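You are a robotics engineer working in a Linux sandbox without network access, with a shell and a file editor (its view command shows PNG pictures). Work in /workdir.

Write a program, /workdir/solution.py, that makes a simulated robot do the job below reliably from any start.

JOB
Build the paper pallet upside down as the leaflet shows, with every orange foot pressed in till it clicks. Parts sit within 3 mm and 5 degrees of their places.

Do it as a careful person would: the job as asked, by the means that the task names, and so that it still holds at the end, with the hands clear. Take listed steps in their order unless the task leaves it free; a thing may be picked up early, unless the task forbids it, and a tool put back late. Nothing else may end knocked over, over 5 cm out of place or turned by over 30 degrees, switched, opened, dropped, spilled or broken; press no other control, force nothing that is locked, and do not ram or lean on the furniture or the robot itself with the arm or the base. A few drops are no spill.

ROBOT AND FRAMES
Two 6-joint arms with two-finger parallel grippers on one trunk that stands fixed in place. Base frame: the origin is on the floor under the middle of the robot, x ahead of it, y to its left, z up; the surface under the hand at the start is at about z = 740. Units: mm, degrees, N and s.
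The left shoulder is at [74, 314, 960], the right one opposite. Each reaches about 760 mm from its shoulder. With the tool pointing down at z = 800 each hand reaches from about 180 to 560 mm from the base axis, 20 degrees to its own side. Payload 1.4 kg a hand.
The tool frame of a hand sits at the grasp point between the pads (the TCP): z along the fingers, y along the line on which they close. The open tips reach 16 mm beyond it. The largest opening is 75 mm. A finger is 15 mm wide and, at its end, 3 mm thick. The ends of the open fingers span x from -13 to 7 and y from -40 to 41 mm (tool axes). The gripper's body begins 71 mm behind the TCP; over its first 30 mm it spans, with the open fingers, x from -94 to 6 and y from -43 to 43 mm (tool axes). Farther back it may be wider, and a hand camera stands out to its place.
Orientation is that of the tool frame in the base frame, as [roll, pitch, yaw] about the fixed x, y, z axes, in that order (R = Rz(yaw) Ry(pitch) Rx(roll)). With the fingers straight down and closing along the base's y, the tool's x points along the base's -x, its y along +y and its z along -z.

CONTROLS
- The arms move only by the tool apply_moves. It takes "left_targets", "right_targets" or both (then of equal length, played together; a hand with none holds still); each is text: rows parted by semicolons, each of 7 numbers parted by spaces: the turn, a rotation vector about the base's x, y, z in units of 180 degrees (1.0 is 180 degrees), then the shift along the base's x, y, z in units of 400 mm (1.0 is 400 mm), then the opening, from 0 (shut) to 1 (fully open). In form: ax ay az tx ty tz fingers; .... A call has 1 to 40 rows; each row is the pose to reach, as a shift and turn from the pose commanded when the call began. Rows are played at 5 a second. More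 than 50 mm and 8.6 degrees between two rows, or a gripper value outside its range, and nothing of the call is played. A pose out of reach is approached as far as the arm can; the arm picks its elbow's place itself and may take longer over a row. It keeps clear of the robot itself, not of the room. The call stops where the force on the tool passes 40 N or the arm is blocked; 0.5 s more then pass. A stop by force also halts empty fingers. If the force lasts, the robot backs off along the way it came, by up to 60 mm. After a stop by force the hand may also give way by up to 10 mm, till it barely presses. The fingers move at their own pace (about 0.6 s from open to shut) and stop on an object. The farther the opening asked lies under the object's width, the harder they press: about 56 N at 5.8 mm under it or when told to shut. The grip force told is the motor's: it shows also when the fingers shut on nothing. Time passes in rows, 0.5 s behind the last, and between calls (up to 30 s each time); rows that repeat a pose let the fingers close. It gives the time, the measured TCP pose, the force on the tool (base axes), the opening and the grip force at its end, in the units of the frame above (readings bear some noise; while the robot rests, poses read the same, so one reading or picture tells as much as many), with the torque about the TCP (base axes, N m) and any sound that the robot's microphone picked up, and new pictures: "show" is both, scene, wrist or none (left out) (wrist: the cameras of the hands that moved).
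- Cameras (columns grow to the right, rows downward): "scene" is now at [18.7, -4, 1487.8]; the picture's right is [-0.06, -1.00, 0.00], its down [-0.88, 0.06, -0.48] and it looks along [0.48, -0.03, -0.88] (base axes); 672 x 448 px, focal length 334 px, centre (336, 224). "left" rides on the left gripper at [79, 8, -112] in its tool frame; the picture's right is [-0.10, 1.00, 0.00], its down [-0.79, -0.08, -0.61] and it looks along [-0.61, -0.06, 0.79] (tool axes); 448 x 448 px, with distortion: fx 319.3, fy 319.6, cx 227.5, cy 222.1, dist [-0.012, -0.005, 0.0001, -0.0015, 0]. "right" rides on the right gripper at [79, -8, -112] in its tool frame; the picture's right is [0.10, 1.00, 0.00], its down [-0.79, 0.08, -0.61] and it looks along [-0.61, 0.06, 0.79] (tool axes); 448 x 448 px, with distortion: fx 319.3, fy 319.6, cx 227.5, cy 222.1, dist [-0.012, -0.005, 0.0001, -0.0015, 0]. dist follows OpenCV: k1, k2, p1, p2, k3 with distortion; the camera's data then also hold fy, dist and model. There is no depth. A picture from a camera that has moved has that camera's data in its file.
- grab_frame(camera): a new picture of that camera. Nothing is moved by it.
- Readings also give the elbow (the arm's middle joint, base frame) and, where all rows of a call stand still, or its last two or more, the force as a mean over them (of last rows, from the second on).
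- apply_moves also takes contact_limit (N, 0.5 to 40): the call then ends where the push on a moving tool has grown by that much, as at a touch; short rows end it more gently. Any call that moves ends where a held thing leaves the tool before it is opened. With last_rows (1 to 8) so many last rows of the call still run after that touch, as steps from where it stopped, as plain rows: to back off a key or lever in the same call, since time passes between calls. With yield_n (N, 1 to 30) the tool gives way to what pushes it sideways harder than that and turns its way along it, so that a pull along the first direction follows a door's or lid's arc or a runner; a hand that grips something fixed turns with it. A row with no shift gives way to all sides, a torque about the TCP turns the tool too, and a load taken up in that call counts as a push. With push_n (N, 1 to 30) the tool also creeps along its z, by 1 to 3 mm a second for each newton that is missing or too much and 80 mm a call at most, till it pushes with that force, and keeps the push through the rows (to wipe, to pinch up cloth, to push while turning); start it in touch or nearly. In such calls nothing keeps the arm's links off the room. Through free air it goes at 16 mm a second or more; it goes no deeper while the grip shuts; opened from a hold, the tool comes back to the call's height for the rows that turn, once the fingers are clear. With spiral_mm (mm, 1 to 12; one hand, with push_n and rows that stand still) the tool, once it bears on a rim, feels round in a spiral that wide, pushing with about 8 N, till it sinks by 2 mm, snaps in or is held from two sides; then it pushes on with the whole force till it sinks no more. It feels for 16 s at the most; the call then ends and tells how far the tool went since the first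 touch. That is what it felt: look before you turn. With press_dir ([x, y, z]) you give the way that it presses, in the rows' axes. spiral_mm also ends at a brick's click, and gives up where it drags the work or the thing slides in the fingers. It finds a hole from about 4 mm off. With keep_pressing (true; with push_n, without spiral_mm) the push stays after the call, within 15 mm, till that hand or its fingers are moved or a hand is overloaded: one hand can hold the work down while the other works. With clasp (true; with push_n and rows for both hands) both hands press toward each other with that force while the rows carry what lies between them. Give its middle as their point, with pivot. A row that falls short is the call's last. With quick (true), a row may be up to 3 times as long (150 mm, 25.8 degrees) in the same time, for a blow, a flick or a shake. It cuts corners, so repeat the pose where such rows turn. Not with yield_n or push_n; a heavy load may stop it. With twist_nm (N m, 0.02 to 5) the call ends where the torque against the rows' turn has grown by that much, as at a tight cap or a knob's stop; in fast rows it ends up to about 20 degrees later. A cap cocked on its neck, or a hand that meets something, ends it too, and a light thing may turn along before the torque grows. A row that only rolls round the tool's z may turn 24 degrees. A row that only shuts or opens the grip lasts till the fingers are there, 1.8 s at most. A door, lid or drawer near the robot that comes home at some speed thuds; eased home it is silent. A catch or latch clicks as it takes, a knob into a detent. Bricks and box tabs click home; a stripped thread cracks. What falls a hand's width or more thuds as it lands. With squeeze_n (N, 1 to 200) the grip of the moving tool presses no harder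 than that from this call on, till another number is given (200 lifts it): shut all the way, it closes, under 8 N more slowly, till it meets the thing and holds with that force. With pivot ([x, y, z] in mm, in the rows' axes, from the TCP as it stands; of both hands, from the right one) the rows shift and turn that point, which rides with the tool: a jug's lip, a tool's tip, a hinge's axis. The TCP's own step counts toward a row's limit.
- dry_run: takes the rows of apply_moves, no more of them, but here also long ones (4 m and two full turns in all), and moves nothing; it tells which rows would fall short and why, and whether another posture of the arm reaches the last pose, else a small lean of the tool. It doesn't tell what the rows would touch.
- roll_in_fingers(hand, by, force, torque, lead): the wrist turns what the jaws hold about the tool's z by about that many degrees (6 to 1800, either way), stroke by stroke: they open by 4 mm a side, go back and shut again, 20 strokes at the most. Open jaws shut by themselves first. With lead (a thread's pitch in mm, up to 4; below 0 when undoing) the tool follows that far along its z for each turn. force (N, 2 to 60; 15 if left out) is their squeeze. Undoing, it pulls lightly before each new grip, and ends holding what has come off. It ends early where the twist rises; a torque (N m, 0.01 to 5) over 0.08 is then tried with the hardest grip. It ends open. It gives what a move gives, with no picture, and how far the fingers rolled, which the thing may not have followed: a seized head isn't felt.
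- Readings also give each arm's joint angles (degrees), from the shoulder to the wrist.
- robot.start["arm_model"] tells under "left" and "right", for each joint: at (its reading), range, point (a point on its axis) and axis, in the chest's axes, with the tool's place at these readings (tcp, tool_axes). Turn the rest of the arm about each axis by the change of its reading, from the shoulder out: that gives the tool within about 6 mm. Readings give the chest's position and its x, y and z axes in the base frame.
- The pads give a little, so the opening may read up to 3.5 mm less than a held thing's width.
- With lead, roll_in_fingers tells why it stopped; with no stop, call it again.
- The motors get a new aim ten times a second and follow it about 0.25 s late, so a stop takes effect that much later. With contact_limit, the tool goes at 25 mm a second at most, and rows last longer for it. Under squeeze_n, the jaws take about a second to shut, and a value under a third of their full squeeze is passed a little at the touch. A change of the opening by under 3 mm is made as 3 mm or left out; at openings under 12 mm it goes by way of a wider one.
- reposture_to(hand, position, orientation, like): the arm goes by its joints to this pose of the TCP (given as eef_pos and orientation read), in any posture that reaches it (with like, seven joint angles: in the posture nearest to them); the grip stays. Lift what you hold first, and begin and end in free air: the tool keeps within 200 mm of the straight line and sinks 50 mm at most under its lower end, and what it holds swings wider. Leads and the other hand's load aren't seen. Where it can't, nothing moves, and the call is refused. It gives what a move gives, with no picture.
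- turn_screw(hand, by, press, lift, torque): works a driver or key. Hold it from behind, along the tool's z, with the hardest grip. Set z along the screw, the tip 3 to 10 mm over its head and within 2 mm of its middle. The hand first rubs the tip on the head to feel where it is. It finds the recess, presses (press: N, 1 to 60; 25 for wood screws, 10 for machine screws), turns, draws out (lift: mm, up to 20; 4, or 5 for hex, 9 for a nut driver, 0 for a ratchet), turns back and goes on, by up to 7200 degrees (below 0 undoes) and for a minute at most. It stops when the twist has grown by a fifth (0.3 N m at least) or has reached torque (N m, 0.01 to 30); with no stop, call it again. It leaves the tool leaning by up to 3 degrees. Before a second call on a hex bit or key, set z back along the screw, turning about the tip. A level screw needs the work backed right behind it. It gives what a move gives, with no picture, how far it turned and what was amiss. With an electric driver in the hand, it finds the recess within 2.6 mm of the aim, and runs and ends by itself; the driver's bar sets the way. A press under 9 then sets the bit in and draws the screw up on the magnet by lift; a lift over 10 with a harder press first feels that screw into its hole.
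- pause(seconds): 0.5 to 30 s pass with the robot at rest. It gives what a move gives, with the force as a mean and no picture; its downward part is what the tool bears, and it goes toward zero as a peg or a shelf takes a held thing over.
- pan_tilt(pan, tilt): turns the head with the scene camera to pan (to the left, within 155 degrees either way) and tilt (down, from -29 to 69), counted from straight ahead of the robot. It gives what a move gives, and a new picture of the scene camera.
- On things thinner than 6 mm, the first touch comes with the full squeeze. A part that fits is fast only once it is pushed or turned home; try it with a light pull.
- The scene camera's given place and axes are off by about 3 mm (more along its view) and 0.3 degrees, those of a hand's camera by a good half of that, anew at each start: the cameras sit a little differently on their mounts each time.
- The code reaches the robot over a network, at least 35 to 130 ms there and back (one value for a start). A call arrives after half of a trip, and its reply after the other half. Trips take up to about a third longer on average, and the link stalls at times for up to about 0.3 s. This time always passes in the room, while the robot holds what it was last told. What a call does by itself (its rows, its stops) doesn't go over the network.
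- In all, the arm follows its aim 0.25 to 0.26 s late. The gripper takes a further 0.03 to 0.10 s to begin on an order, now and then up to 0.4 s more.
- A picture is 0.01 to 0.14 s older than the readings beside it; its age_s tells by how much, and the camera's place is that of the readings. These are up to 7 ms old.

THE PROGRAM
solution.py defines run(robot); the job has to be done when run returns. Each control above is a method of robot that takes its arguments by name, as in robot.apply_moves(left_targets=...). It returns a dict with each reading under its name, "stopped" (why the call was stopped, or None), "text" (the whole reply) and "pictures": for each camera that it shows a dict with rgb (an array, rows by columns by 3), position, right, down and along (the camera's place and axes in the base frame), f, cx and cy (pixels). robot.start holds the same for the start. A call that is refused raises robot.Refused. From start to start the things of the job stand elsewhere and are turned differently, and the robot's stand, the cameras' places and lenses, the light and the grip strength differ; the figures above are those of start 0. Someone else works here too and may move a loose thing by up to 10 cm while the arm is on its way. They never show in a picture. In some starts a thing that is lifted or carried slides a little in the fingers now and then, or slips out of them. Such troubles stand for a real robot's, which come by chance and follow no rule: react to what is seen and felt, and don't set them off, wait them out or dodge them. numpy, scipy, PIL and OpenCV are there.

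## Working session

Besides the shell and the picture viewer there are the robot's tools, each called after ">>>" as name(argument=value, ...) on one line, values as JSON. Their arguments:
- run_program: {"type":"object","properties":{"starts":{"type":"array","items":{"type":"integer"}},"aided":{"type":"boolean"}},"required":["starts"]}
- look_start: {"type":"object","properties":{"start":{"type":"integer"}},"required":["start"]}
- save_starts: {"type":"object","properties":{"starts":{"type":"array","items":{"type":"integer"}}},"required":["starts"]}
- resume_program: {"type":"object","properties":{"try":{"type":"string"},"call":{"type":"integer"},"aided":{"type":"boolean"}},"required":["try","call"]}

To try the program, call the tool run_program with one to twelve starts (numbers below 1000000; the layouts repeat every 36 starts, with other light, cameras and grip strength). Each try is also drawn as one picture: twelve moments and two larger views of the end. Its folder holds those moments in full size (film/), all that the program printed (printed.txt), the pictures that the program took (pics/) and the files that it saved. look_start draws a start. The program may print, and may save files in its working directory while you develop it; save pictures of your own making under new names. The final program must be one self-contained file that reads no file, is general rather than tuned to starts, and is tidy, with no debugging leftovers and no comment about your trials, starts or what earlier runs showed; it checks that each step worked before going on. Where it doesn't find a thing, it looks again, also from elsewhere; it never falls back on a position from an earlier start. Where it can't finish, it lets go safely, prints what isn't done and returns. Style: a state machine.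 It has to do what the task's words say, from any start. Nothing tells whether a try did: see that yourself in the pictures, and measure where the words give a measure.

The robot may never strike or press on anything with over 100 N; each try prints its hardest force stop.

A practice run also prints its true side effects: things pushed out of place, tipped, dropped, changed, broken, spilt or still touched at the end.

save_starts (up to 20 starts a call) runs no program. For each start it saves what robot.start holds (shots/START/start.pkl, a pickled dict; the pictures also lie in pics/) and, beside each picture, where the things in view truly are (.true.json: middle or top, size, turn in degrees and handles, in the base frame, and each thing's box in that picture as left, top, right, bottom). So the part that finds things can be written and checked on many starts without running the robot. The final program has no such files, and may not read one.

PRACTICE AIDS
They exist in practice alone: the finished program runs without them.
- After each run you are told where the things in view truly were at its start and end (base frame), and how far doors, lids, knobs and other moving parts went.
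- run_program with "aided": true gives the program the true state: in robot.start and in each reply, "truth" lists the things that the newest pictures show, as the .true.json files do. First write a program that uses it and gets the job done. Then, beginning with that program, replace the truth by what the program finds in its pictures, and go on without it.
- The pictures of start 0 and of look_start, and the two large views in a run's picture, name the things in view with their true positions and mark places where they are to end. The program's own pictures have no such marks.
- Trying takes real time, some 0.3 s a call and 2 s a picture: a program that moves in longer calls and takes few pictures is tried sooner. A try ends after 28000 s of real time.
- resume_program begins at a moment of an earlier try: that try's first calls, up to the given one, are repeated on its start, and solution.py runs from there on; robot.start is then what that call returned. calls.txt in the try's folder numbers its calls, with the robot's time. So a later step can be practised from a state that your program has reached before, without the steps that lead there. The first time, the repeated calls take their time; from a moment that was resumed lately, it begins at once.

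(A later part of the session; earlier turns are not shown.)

```bash
cd /workdir && wc -l src/*.py && cat src/h_planner.py
```

```text
   149 src/a_geom.py
   246 src/b_arm.py
   196 src/c_parts.py
   293 src/d_view.py
   173 src/e_plan.py
   167 src/f_survey.py
   253 src/g_pallet.py
   273 src/h_planner.py
   390 src/i_hand.py
   216 src/j_job.py
  2356 total


# ---------------------------------------------------------------- planning

RELAY_COST, RAKE_COST = 0.9, 0.6
ROLLING_RADIUS, EASY_REACH = 204.0, 570.0
MOST_DECK_SHIFT, MOST_DECK_TURN, DECK_GYRATION = 41.0, 18.0, 190.0
RAKE_TURNS = np.array([rot_z(yaw) @ rot_y(-lean) @ DOWN @ rot_z(roll)
                       for yaw in (-20, 0, 20) for lean in range(22, 77, 6) for roll in range(-90, 91, 30)])


def dragged(deck, point, by):
    """The pose that the deck slides to as one of its points is drawn along."""
    lever = np.cross(UP, point - deck[:3, 3]) / DECK_GYRATION
    shift = np.linalg.solve(np.eye(3) + np.outer(lever, lever), by)
    return nudged(deck, np.r_[shift, 0, 0, math.degrees(lever @ shift / DECK_GYRATION)])


class Planner:
    """Chooses the next transfer: straight to a slot, by way of a free spot, or to get at a part."""

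    def __init__(self, arms, world):
        self.arms, self.world = arms, world
        self.fetched = []

    def nearest_arm(self, place):
        return min(self.arms, key=lambda arm: np.linalg.norm(place - arm_base(arm.side)))

    def stand(self, part, things, cost=0.0, grasps=None):
        obstacles = [thing for thing in things if thing is not part] + ROBOT_BODY
        return Stand(part, self.arms, grasps or GRASPS[part.kind], obstacles, cost)

    def target(self, slot, things):
        """The stand in a slot. A foot is held so that the camera sees its end and the hole."""
        stand = self.stand(Part(slot.kind, slot.release), things)
        if slot.kind == "foot":
            stand.costs += [np.inf if not -57 < grasp.lean < 15 else 0.04 * max(grasp.lean + 6, 0) for _, grasp in stand.options]
        return stand

    def free_spots(self, things, room):
        """Spots of the table with this much room round them, the roomiest of each patch, with their room."""
        spots = []
        for corner in [np.array([x, y, TABLE]) for x in (300, 440, 580) for y in range(-600, 601, 150)]:
            patch = level_grid(corner, 70, 14).reshape(-1, 3)
            gaps = np.min([thing.distance(patch + 15 * UP) for thing in things + ROBOT_BODY], axis=0)
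            gaps = np.minimum(gaps, depth_inside(self.world.outline, patch) - 30)
            best = (np.minimum(gaps, room + 40) - 0.05 * np.linalg.norm(patch - corner, axis=1)).argmax()
            if gaps[best] > room:
                spots.append((patch[best], gaps[best]))
        return spots

    def relays(self, kind):
        """Stands in which the part is upright and can be taken afresh, also by the other arm."""
        deck, things = self.world.deck, self.world.things
        height = {"core": CORE_HALF, "runner": RUNNER_HALF[2], "foot": FOOT_HALF}[kind]
        lanes = [(a + b) / 2 for a, b in zip(COLUMNS, COLUMNS[1:])]
        poses = [(deck.at @ pose((x, y, DECK_HALF[2] + height), rot_z(90)), 0.3 * (kind == "foot"))
                 for x in lanes for y in ((0,) if kind == "runner" else (-90, 0, 90))]
        if kind != "runner":
            poses += [(pose(spot + height * UP), 0.3 * math.exp((50 - gap) / 20))
                      for spot, gap in self.free_spots(things, 50) if abs(spot[1]) < 520]
        others = [thing for thing in things if thing is not deck]
        return [self.stand(Part(kind, at), things, RELAY_COST + cost) for at, cost in poses
                if clearance(raised(at, 15)[None], part_balls(Part(kind, at)), others)[0] > 12]

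    def route(self, parts, slots):
        """The cost and the first transfer of the best route from one of these parts to one of these slots."""
        things = self.world.things
        if slots[0].kind == "runner" and parts:
            base = arm_base(self.nearest_arm(np.mean([part.place for part in self.world.loose("runner")], axis=0)).side)
            slots = [max(slots, key=lambda slot: np.linalg.norm(slot.at[:3, 3] - base))]
        targets = [self.target(slot, [thing for thing in things if [thing] != parts]) for slot in slots]
        sources = [self.stand(part, things, part.failures) for part in parts]
        sources = [source for source in sources if np.isfinite(source.costs).any()]
        cost, first = cheapest_route(sources, [], targets)
        if sources and cost > 2 * RELAY_COST + 1:
            cost, first = cheapest_route(sources, self.relays(slots[0].kind), targets)
        if first:
            first.slot = next((slot for slot in slots if np.allclose(slot.release, first.goal)), None)
        return cost, first

    def placement(self, part, arm, grasp, take, spots, others):
        """The transfer that sets the part, held at this tool pose, down on the handiest of these spots."""
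        across = unit(take[:3, 1] - part.axis * (take[:3, 1] @ part.axis))
        level = np.array([np.cross(across, part.axis), across, part.axis]) @ part.at[:3, :3]
        rests = [(sense * tilt, height) for tilt, height in RESTS[part.kind][:2] for sense in ((1, -1) if tilt else (1,))]
        rests += [(180, CORE_HALF)] * (part.kind == "core")
        rests = [pose(height * UP, rot_y(tilt) @ level) for tilt, height in rests]
        rests.append(shifted(nearest_pose(part, part.at_rest(0)), -part.place * [1, 1, 0]))
        goals = np.array([pose(spot, rot_z(turn)) @ rest for spot, _ in spots for rest in rests for turn in range(0, 360, 20)])
        puts, out = goals @ inverse(part.at) @ take, (goals[:, :3, 3] - arm_base(arm.side))[:, :2]
        costs = np.repeat([math.exp((48 - gap) / 20) for _, gap in spots], len(goals) // len(spots))
        costs += ((np.linalg.norm(out, axis=1) - 400) / 130) ** 2 + 0.4 * (1 + (unit(out) * goals[:, :2, 2]).sum(axis=1))
        costs += 3.0 * (part.kind == "core") * (np.abs(goals[:, 2, 2]) < 0.5)
        costs += 0.5 * reach_costs(arm, puts, grasp.opening, others + ROBOT_BODY)
        for best in np.argsort(costs)[:np.isfinite(costs).sum()]:
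            if clearance(raised(goals[best], 8)[None], part_balls(part), others)[0] > 0:
                return Transfer(part, arm, grasp, take, puts[best], costs[best], goals[best])
        return None

    def spots_for(self, part, others):
        return self.free_spots(others, 60 if part.kind == "runner" else 48)

    def set_aside(self, hand, grasp):
        """The transfer that frees a hand of what it holds, or None."""
        part = Part(hand.held.kind, hand.tool @ hand.hold)
        others = [thing for thing in self.world.things if thing is not hand.held]
        spots = self.spots_for(part, others)
        return self.placement(part, hand, grasp, hand.tool, spots, others) if spots else None

    def fetch(self, part, things, away_from=None):
        """The transfer that sets the part down where it is easy to take, or None."""
        others = [thing for thing in things if thing is not part]
        stand = Stand(part, self.arms, AWKWARD_GRASPS[part.kind], things + ROBOT_BODY)
        spots = [(spot, gap) for spot, gap in self.spots_for(part, others)
                 if away_from is None or np.linalg.norm(spot - away_from) > 200]
        best, order = None, np.argsort(stand.costs)
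        for option in np.r_[order[:6], order[6:120:8]] if spots else ():
            if stand.costs[option] + 0.3 < (best.cost if best else np.inf):
                transfer = self.placement(part, *stand.options[option], stand.tools[option], spots, others)
                if transfer:
                    transfer.cost += stand.costs[option]
                    best = transfer if best is None or transfer.cost < best.cost else best
        rake = self.rake(part, others) if away_from is None and not (best and best.cost < 2.2) else None
        return min(filter(None, (best, rake)), key=lambda transfer: transfer.cost, default=None)

    def rake_ways(self, part, home, others):
        """Costs, directions and lengths of the best clear ways home; a lying foot rolls round in a circle."""
        lengths, ways = np.arange(15, 226, 15), []
        if part.kind == "foot" and abs(part.axis[2]) < 0.8:
            apex = pose(part.place - ROLLING_RADIUS * part.axis)
            tracks = [(unit(sense * np.cross(UP, part.axis) + 0.3 * unit(home)), 0.0,
                       [apex @ pose(turn=rot_z(sense * angle)) @ inverse(apex) @ part.at for angle in np.degrees(lengths / ROLLING_RADIUS)])
                      for sense in (-1, 1)]
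        else:
            tracks = [(way, 3 * (way @ part.axis) ** 2, [shifted(part.at, length * way) for length in lengths[:6]])
                      for way in [rot_z(angle) @ unit(home) for angle in range(-48, 49, 12)]]
        for way, cost, poses in tracks:
            gaps = clearance(raised(poses, 8), part_balls(part), others)
            clear = np.cumprod(gaps > min(gaps[0], 2) - 1).sum()
            gains = np.linalg.norm(home) - np.linalg.norm((part.place + home - np.array(poses)[:clear, :3, 3])[:, :2], axis=1)
            if clear >= 3 and gains.max() > 15:
                ways.append((cost + 30 / gains.max() + 0.08 * max(40 - gains[:6].max(), 0), way, lengths[clear - 1]))
        return sorted(ways, key=lambda way: way[0])[:2]

    def rake(self, part, others):
        """The stroke of the shut fingers, over a far part or in a core's bore, that draws it nearer; or None."""
        arm = self.nearest_arm(part.place)
        home = (arm_base(arm.side) - part.place) * [1, 1, 0]
        if part.kind == "runner" or np.linalg.norm(home) < 600:
            return None
        upright, balls, best = abs(part.axis[2]) > 0.8, hand_balls(arm.side, 0), None
        top = part.place + UP * (part.bounds()[1][2] - part.place[2] if upright else SOLIDS[part.kind][0][0][0])
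        by_bore = upright and part.kind == "core"
        hooks = np.array([(-short, 8, 1.5 + short / 8) for short in (0, 4, 8)] if by_bore else
                         [(behind, depth, 25 / behind - depth / 30) for behind in (32, 40, 48, 56) for depth in (3, 10, 17)])
        turns = rot_z(heading(-home)) @ RAKE_TURNS
        for way_cost, way, length in self.rake_ways(part, home, others):
            tips = np.array([pose(top - behind * way - depth * UP, turn) for behind, depth, _ in hooks for turn in turns])
            tools, (behind, depth, costs) = tips @ pose(-FINGER_END * UP), np.repeat(hooks, len(turns), axis=0).T
            costs = RAKE_COST + costs + way_cost + 0.35 * reach_costs(arm, tools, 0, others + ROBOT_BODY)
            options = np.argsort(costs)[:np.isfinite(costs).sum()]
            if len(options) and not by_bore:
                options = options[clearance(tools[options], balls, [part]) > -2]
            for option in options[:60]:
                stroke = 60 if by_bore else min(length + 15, 2 * behind[option])
                twist = np.r_[stroke * way - (21 - depth[option]) * UP, 12 * np.cross(unit(home), UP)]
                path = np.array([nudged(tips[option], share * twist) for share in np.linspace(0, 1, 13)]) @ pose(-FINGER_END * UP)
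                askew = 0 if upright else (first_touch(path, balls, part) - part.place) @ part.axis * (part.axis @ unit(home))
                cost = costs[option] + max(askew, 0) / 12
                if (cost < (best.cost if best else np.inf) and clearance(path[3::3], balls, others).min() > 1
                        and not arm.calibration.overreach(path).any()):
                    best = Transfer(part, arm, STROKE, tools[option], path[-1], cost, shifted(part.at, 0.6 * stroke * way))
        return best

    def ways_to_fetch(self, part):
        """Costs and transfers that bring a part within easy reach, or clear a neighbour out of its way."""
        things, fetch = self.world.things, self.fetch(part, self.world.things)
        again = 2.5 * self.fetched.count(part) + part.failures
        ways = [(fetch.cost + again, fetch)] if fetch else []
        if not fetch or fetch.cost + again > 4:
            others = [other for other in self.world.loose() if 0 < np.linalg.norm(other.place - part.place) < 230]
            for other in sorted(others, key=lambda other: np.linalg.norm(other.place - part.place))[:3]:
                fetch = self.fetch(other, things, part.place)
                if fetch:
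                    freed = self.fetch(part, [thing for thing in things if thing is not other])
                    own = 0.5 * fetch.cost + 2.5 * self.fetched.count(other) + other.failures
                    ways.append((own + again + (freed.cost if freed else 12), fetch))
        return ways

    def walled_in(self):
        """The loose feet that would be much harder to take once cores and runners stand on the deck."""
        world = self.world
        fixed = [thing for thing in world.things if thing.kind not in STEPS] + ROBOT_BODY
        built = [Part(slot.kind, slot.at) for slot in world.slots]

        def cost(foot, obstacles):
            return min(Stand(foot, self.arms, AWKWARD_GRASPS["foot"], obstacles + [foot]).costs.min(), 20)

        return [foot for foot in world.loose("foot") if world.deck.distance(foot.place) < 130 and foot not in self.fetched
                and cost(foot, fixed + built) > max(cost(foot, fixed) + 0.7, 1.8)]

    def in_the_way(self, slots):
        """The loose parts that lie where the parts of these slots have to go."""
        points = np.vstack([carry(raised(slot.at, up), part_balls(slot)[:, :3]) for slot in slots for up in (0, 30)])
        room = 12 if slots[0].kind == "runner" else 28
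        return [part for part in self.world.loose() if part.distance(points).min() < room]

    def next_transfer(self, slots):
        """What to move next so that one of these slots gets filled, or None."""
        fixed = [thing for thing in self.world.things if thing not in self.world.loose()]
        slots = [slot for slot in slots if np.isfinite(self.target(slot, fixed).costs).any()]
        if not slots:
            return None
        ways = [] if self.world.seated() else [way for foot in self.walled_in() for way in self.ways_to_fetch(foot)]
        ways = [way for way in ways if way[0] < 10]
        if not ways:
            parts = self.in_the_way(slots)[:1] or self.world.loose(slots[0].kind)
            ways = [self.route([part for part in parts if part.kind == slots[0].kind], slots)]
            if ways[0][0] > 6.5:
                ways += [(cost + 3.5, fetch) for part in parts for cost, fetch in self.ways_to_fetch(part)]
        cost, best = min(ways, key=lambda way: way[0])
        return best if np.isfinite(cost) else None

    def hardest_slot(self, deck, enough=20.0):
        """The cost of the hardest slot with the deck lying so, up to enough; far out, the arm also presses weakly."""
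        fixed, slots, worst = [deck] + [thing for thing in self.world.things if thing.kind == "leaflet"], pallet_slots(deck), 0.0
        outs = [min(np.linalg.norm((slot.at[:3, 3] - arm_base(side))[:2]) for side in SIDES) for slot in slots]
        for number in np.argsort(outs)[::-1]:
            worst = max(worst, (outs[number] - EASY_REACH) / 20)
            if worst < enough:
                built = [Part(slot.kind, slot.at) for slot in slots[:number]]
                worst = max(worst, self.target(slots[number], fixed + built).costs.min())
        return min(worst, enough)

    def may_lie(self, deck):
        """Whether the deck may be moved to lie so, and how many loose parts it would meet there."""
        world, change = self.world, twist_between(self.world.deck_found, deck.at)
        met = [other for other in world.things + ROBOT_BODY if other is not world.deck
               and min([deck.distance(hull).min() for hull in other.hulls()] + [other.distance(deck.hulls()[0]).min()]) < 3]
        return (np.linalg.norm(change[:3]) <= MOST_DECK_SHIFT and abs(change[5]) <= MOST_DECK_TURN
                and all(other.kind in STEPS for other in met)
                and depth_inside(world.outline, carry(deck.at, np.c_[HOLES, np.zeros(6)])).min() > 10), len(met)

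    def deck_pull(self):
        """If a slot is hardly within reach: the short pull at one of the deck's holes that helps most; else None."""
        deck = self.world.deck
        others = [thing for thing in self.world.things if thing is not deck] + ROBOT_BODY
        least, best = self.hardest_slot(deck) - 0.4, None
        for x, y in HOLES if least > 1.5 else ():
            hole = Part("foot", deck.at @ pose((x, y, -FOOT_HALF - 3)))
            hooks = [(arm, np.vstack([grasp.tools(hole, arm.side) for grasp in PRESSES if abs(grasp.lean) < 20])) for arm in self.arms]
            hooks = [(arm, tools, reach_costs(arm, tools, 0, others)) for arm, tools in hooks]
            for way, length in [(way, length) for way in SPINS[::2, :3, 0] for length in (40, 30, 20, 10)]:
                moved = Part("deck", dragged(deck.at, hole.place, length * way))
                allowed, met = self.may_lie(moved)
                cost = 0.3 * met + 0.004 * length if allowed and any(np.isfinite(hook[2]).any() for hook in hooks) else np.inf
                cost += self.hardest_slot(moved, least - cost) if cost < least else 0
                for arm, tools, costs in hooks if cost < least else ():
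                    costs = cost + 0.03 * (costs + reach_costs(arm, shifted(tools, (length + 25) * way), 0, others))
                    if costs.min() < least:
                        least, hook = costs.min(), tools[costs.argmin()]
                        best = Transfer(deck, arm, STROKE, hook, shifted(hook, length * way), least, moved.at)
        return best

    def press(self, slot):
        """The arm and the tool pose with which to press a foot, with the wrist as near above it as can be; or None."""
        stand = self.stand(slot.part, self.world.things, grasps=PRESSES)
        wrists = np.array([arm_chain(arm.side, arm.calibration.joints(tool))[1][2]
                           for (arm, _), tool in zip(stand.options, stand.tools)])
        costs = stand.costs + ((wrists - slot.part.place)[:, :2] ** 2).sum(axis=1) / 55 ** 2
        option = costs.argmin()
        return (stand.options[option][0], stand.tools[option]) if np.isfinite(costs[option]) else None
```

```bash
cd /workdir && cat src/j_job.py && cat dev/rp.py
```

```text
# --------------------------------------------------------------------- job

MOST_TRANSFERS, MOST_MISHAPS, MOST_SEARCHES, MOST_PULLS, MOST_PRESSES = 80, 30, 4, 4, 4
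HEAD_POSES = [dict(pan=0, tilt=58), dict(pan=-20, tilt=52), dict(pan=20, tilt=52)]


class Job:
    """The state machine: each state does one step, checks it, and gives the next state."""

    def __init__(self, robot):
        self.troubles = (Mishap, robot.Refused)
        self.link, self.world = Link(robot), World()
        self.hands = [Hand(self.link, side, self.world) for side in SIDES]
        self.planner = Planner(self.hands, self.world)
        self.transfer = self.failed = None
        self.uncalibrated = list(self.hands)
        self.transfers = self.mishaps = self.searches = self.pulls = 0

    def run(self):
        state = self.prepare
        while state:
            say("==", state.__name__)  #DEV
            checkpoint(self, state)  #DEV
            try:
                state = state()
            except self.troubles as trouble:
                print("Trouble:", trouble)
                say("TROUBLE", trouble)  #DEV
                self.failed, self.mishaps = state, self.mishaps + 1
                spare = MOST_MISHAPS - self.mishaps
                state = self.recover if spare > 0 else self.give_up if spare > -3 else self.report

    def prepare(self):
        for hand in self.hands:
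            hand.follow([PARKED], rest=2)
        self.link.call("pan_tilt", **HEAD_POSES[0])
        return self.survey

    def survey(self):
        """With both arms out of the way, sees where everything lies."""
        for hand in self.hands:
            hand.park()
        if not self.world.update(self.link.view("scene"), [hand.held for hand in self.hands]):
            self.link.call("pan_tilt", **HEAD_POSES[(self.mishaps + 1) % len(HEAD_POSES)])
            raise Mishap("the deck is not to be seen")
        compare_world(self.world)  #DEV
        if any(hand.held for hand in self.hands):
            return self.set_aside
        return self.calibrate if self.uncalibrated else self.plan

    def search(self):
        """Looks again from elsewhere for the parts that are missing or seem out of reach."""
        world = self.world
        self.searches += 1
        for part in world.loose():
            world.forget(part)
        del world.doubted[::2]
        for slot in world.slots:
            slot.seen_empty = False
        for head in HEAD_POSES[::-1]:
            self.link.call("pan_tilt", **head)
            world.update(self.link.view("scene"), [])
        for hand in self.hands:
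            if any(map(world.missing, STEPS)):
                hand.sweep()
        return self.plan

    def calibrate(self):
        """Learns from pictures of the deck where each hand truly is."""
        while self.uncalibrated:
            hand = self.uncalibrated[-1]
            side, hand.calibration = SIDES[hand.side], Calibration(hand.side)
            for x, y, z, yaw, pitch in ((-100, 80, 220, -20, 0), (-50, 150, 190, -70, 10), (-40, 60, 150, 10, 0)):
                hand.travel(pose(self.world.deck.place + [x, side * y, z], rot_z(side * yaw) @ rot_y(pitch) @ DOWN))
                hand.look()
            hand.park()
            self.uncalibrated.pop()
        return self.plan

    def plan(self):
        slots = [slot for slot in self.world.slots if slot.part is None]
        if not slots or self.transfers >= MOST_TRANSFERS:
            return self.press
        if self.pulls < MOST_PULLS:
            self.transfer = self.planner.deck_pull()
            self.pulls += 1 if self.transfer else MOST_PULLS
            if self.transfer:
                say("PULL", self.transfer.arm.side, self.transfer.take[:3, 3], self.transfer.goal[:3, 3] - self.world.deck.place, round(self.transfer.cost, 1))  #DEV
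                return self.pull_deck
        self.transfers += 1
        self.transfer = t = self.planner.next_transfer([slot for slot in slots if slot.kind == slots[0].kind])
        if t: say("PLAN", t.part.kind, t.arm.side, t.part.place, "->", t.goal[:3, 3], "slot" if t.slot else "", "a%d l%d s%d k%d" % (t.grasp.along, t.grasp.lean, t.grasp.short, t.grasp.skew), round(t.cost, 1))  #DEV
        return self.sight if self.transfer else self.search if self.searches < MOST_SEARCHES else self.press

    def pull_deck(self):
        self.transfer.arm.pull(self.transfer)
        return self.survey

    def sight(self):
        """Looks at the part from close by; one that already sits in a slot stays there."""
        hand, part = self.transfer.arm, self.transfer.part
        part.failures += 1
        hand.opening = self.transfer.grasp.opening
        hand.travel(backed_off(self.transfer.take))
        hand.find(part)
        slot = self.world.slot_at(part)
        if slot and slot.holds(part):
            slot.fill(part)
            return self.survey
        return self.rake if self.transfer.grasp is STROKE else self.take

    def rake(self):
        self.transfer.arm.rake(self.transfer)
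        return self.survey

    def take(self):
        self.transfer.arm.take(self.transfer)
        return self.seat if self.transfer.slot else self.set_down

    def set_down(self):
        transfer = self.transfer
        transfer.arm.set_down(transfer.goal, transfer.put, transfer.grasp.opening)
        transfer.part.failures -= 1
        if transfer.grasp not in GRASPS[transfer.part.kind]:
            self.planner.fetched.append(transfer.part)
        return self.survey

    def seat(self):
        hand, slot, part = self.transfer.arm, self.transfer.slot, self.transfer.part
        slot.seen_empty = False
        if not hand.seat(slot, self.transfer.put):
            raise Mishap("a %s does not go in" % part.kind)
        part.at = slot.settled(part)
        hand.let_go(self.transfer.grasp.opening)
        return self.check

    def check(self):
        """Sees whether the part that was let go sits in its slot."""
        hand, slot, part = self.transfer.arm, self.transfer.slot, self.transfer.part
        hand.look()
        if not hand.inspect(part):
            self.world.forget(part)
            raise Mishap("a %s is not where it was let go" % part.kind)
        compare(hand, part)  #DEV
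        if not slot.holds(part):
            raise Mishap("a %s does not sit in its place" % part.kind)
        slot.fill(part)
        return self.survey

    def press(self):
        """Presses each foot, and again while a click is lacking: a foot may have clicked as it was put in."""
        feet = [slot for slot in self.world.slots if slot.kind == "foot" and slot.part]
        most = MOST_PRESSES if self.link.clicks < len(feet) else 1
        slots = [slot for slot in feet if not slot.clicked and slot.presses < most]
        if not slots:
            return self.finish
        slot = min(slots, key=lambda slot: (slot.presses, -slot.at[1, 3]))
        slot.presses += 1
        choice = self.planner.press(slot)
        if choice:
            hand, tool = choice
            for other in self.hands:
                if other is not hand:
                    other.park()
            slot.clicked = hand.press(slot, tool)
            say("PRESSED", slot.at[:3, 3], slot.clicked, self.link.sounds)  #DEV
        return self.press

    def recover(self):
        """Lifts the hands clear, forgets a part that has left the fingers, and shuns the pose that failed."""
        if self.failed in (self.sight, self.take, self.rake):
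            self.transfer.arm.failed_poses.append(self.transfer.take)
        elif self.failed in (self.set_down, self.seat, self.check):
            self.transfer.arm.failed_poses.append(self.transfer.put)
        for hand in self.hands:
            if hand.held and hand.width < self.transfer.grasp.width - 9:
                self.world.forget(hand.held)
                hand.held = None
            if np.abs(hand.q - PARKED).max() > 5 and hand.tool[2, 3] < TABLE + 180:
                hand.glide(raised(hand.tool, 40))
        return self.set_aside if self.transfer and self.transfer.arm.held and self.failed != self.set_aside else self.survey

    def set_aside(self):
        """Frees a hand that still holds a part after a mishap."""
        hand, grasp = self.transfer.arm, self.transfer.grasp
        aside = self.planner.set_aside(hand, grasp)
        if aside:
            hand.set_down(aside.goal, aside.put, grasp.opening)
        else:
            hand.set_down(self.transfer.origin, self.transfer.take, grasp.opening)
        return self.survey if self.mishaps < MOST_MISHAPS else self.press

    def give_up(self):
        """Puts down what is held, and presses the feet that are in."""
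        return self.set_aside if any(hand.held for hand in self.hands) else self.press

    def finish(self):
        for hand in self.hands:
            hand.park()
        self.link.view("scene")  #DEV
        compare_world(self.world)  #DEV
        return self.report

    def report(self):
        slots = self.world.slots
        lacks = ["%d of the %s parts not in place" % (count, kind) for kind in STEPS
                 for count in [COUNTS[kind] - sum(slot.kind == kind and slot.part is not None for slot in slots)] if count]
        unclicked = COUNTS["foot"] - self.link.clicks
        lacks += ["%d feet not clicked in" % unclicked] * (unclicked > 0)
        print("Not done: " + ", ".join(lacks) if lacks else "The pallet is built, and all six feet clicked.")


def run(robot):
    Job(robot).run()
# replay from a checkpoint with recorded replies:  job=load(run,n); play(job,until)
exec(open('/workdir/dev/rv.py').read())
import types; _m=sys.modules['sol']=types.ModuleType('sol'); vars(_m).update({k:v for k,v in globals().items() if isinstance(v,type)})
def logcall(*a): pass
def checkpoint(*a): pass
def compare(*a): pass
def compare_world(*a): pass
class Done(BaseException): pass
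class Robot:
    class Refused(Exception): pass
    def __init__(s,r,n):
        s.r,s.n,s.until=r,n,n
        s.start=[c[2] for c in r.C[:n] if 'left_eef_pos' in c[2]][-1]
    def __getattr__(s,name):
        def call(**a):
            if s.n>=s.until: s.asked=(name,a); raise Done()
            c=s.r.C[s.n]; s.n+=1
            assert c[0]==name,(s.n,c[0],name)
            x=dict(c[2]); x.setdefault('stopped',None)
            if name=='grab_frame': x['pictures']={a['camera']:s.r.pic(s.n)}
            return x
        return call
def _patch(old,new):
    for k,v in vars(new).items(): vars(old).setdefault(k,v)
def load(run,n=None):
    r=Run(run); ST=pickle.load(open(run+'/states.pkl','rb')); n=max(k for k in ST if n is None or k<=n)
    name,job=pickle.loads(ST[n]); robot=Robot(r,n); fresh=Job(robot)
    job.link.robot,job.link.reply,job.troubles,job.first=robot,robot.start,fresh.troubles,name
    for o,f in [(job,fresh),(job.world,fresh.world),(job.planner,fresh.planner)]+list(zip(job.hands,fresh.hands))+list(zip(job.world.slots,pallet_slots(job.world.deck)))+[(p,Part(p.kind,p.at)) for p in job.world.things if p.kind in SOLIDS]: _patch(o,f)
    return job
def play(job,until):
    job.link.robot.until=until; job.prepare=lambda: getattr(job,job.first)
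    try: job.run()
    except Done: pass
```

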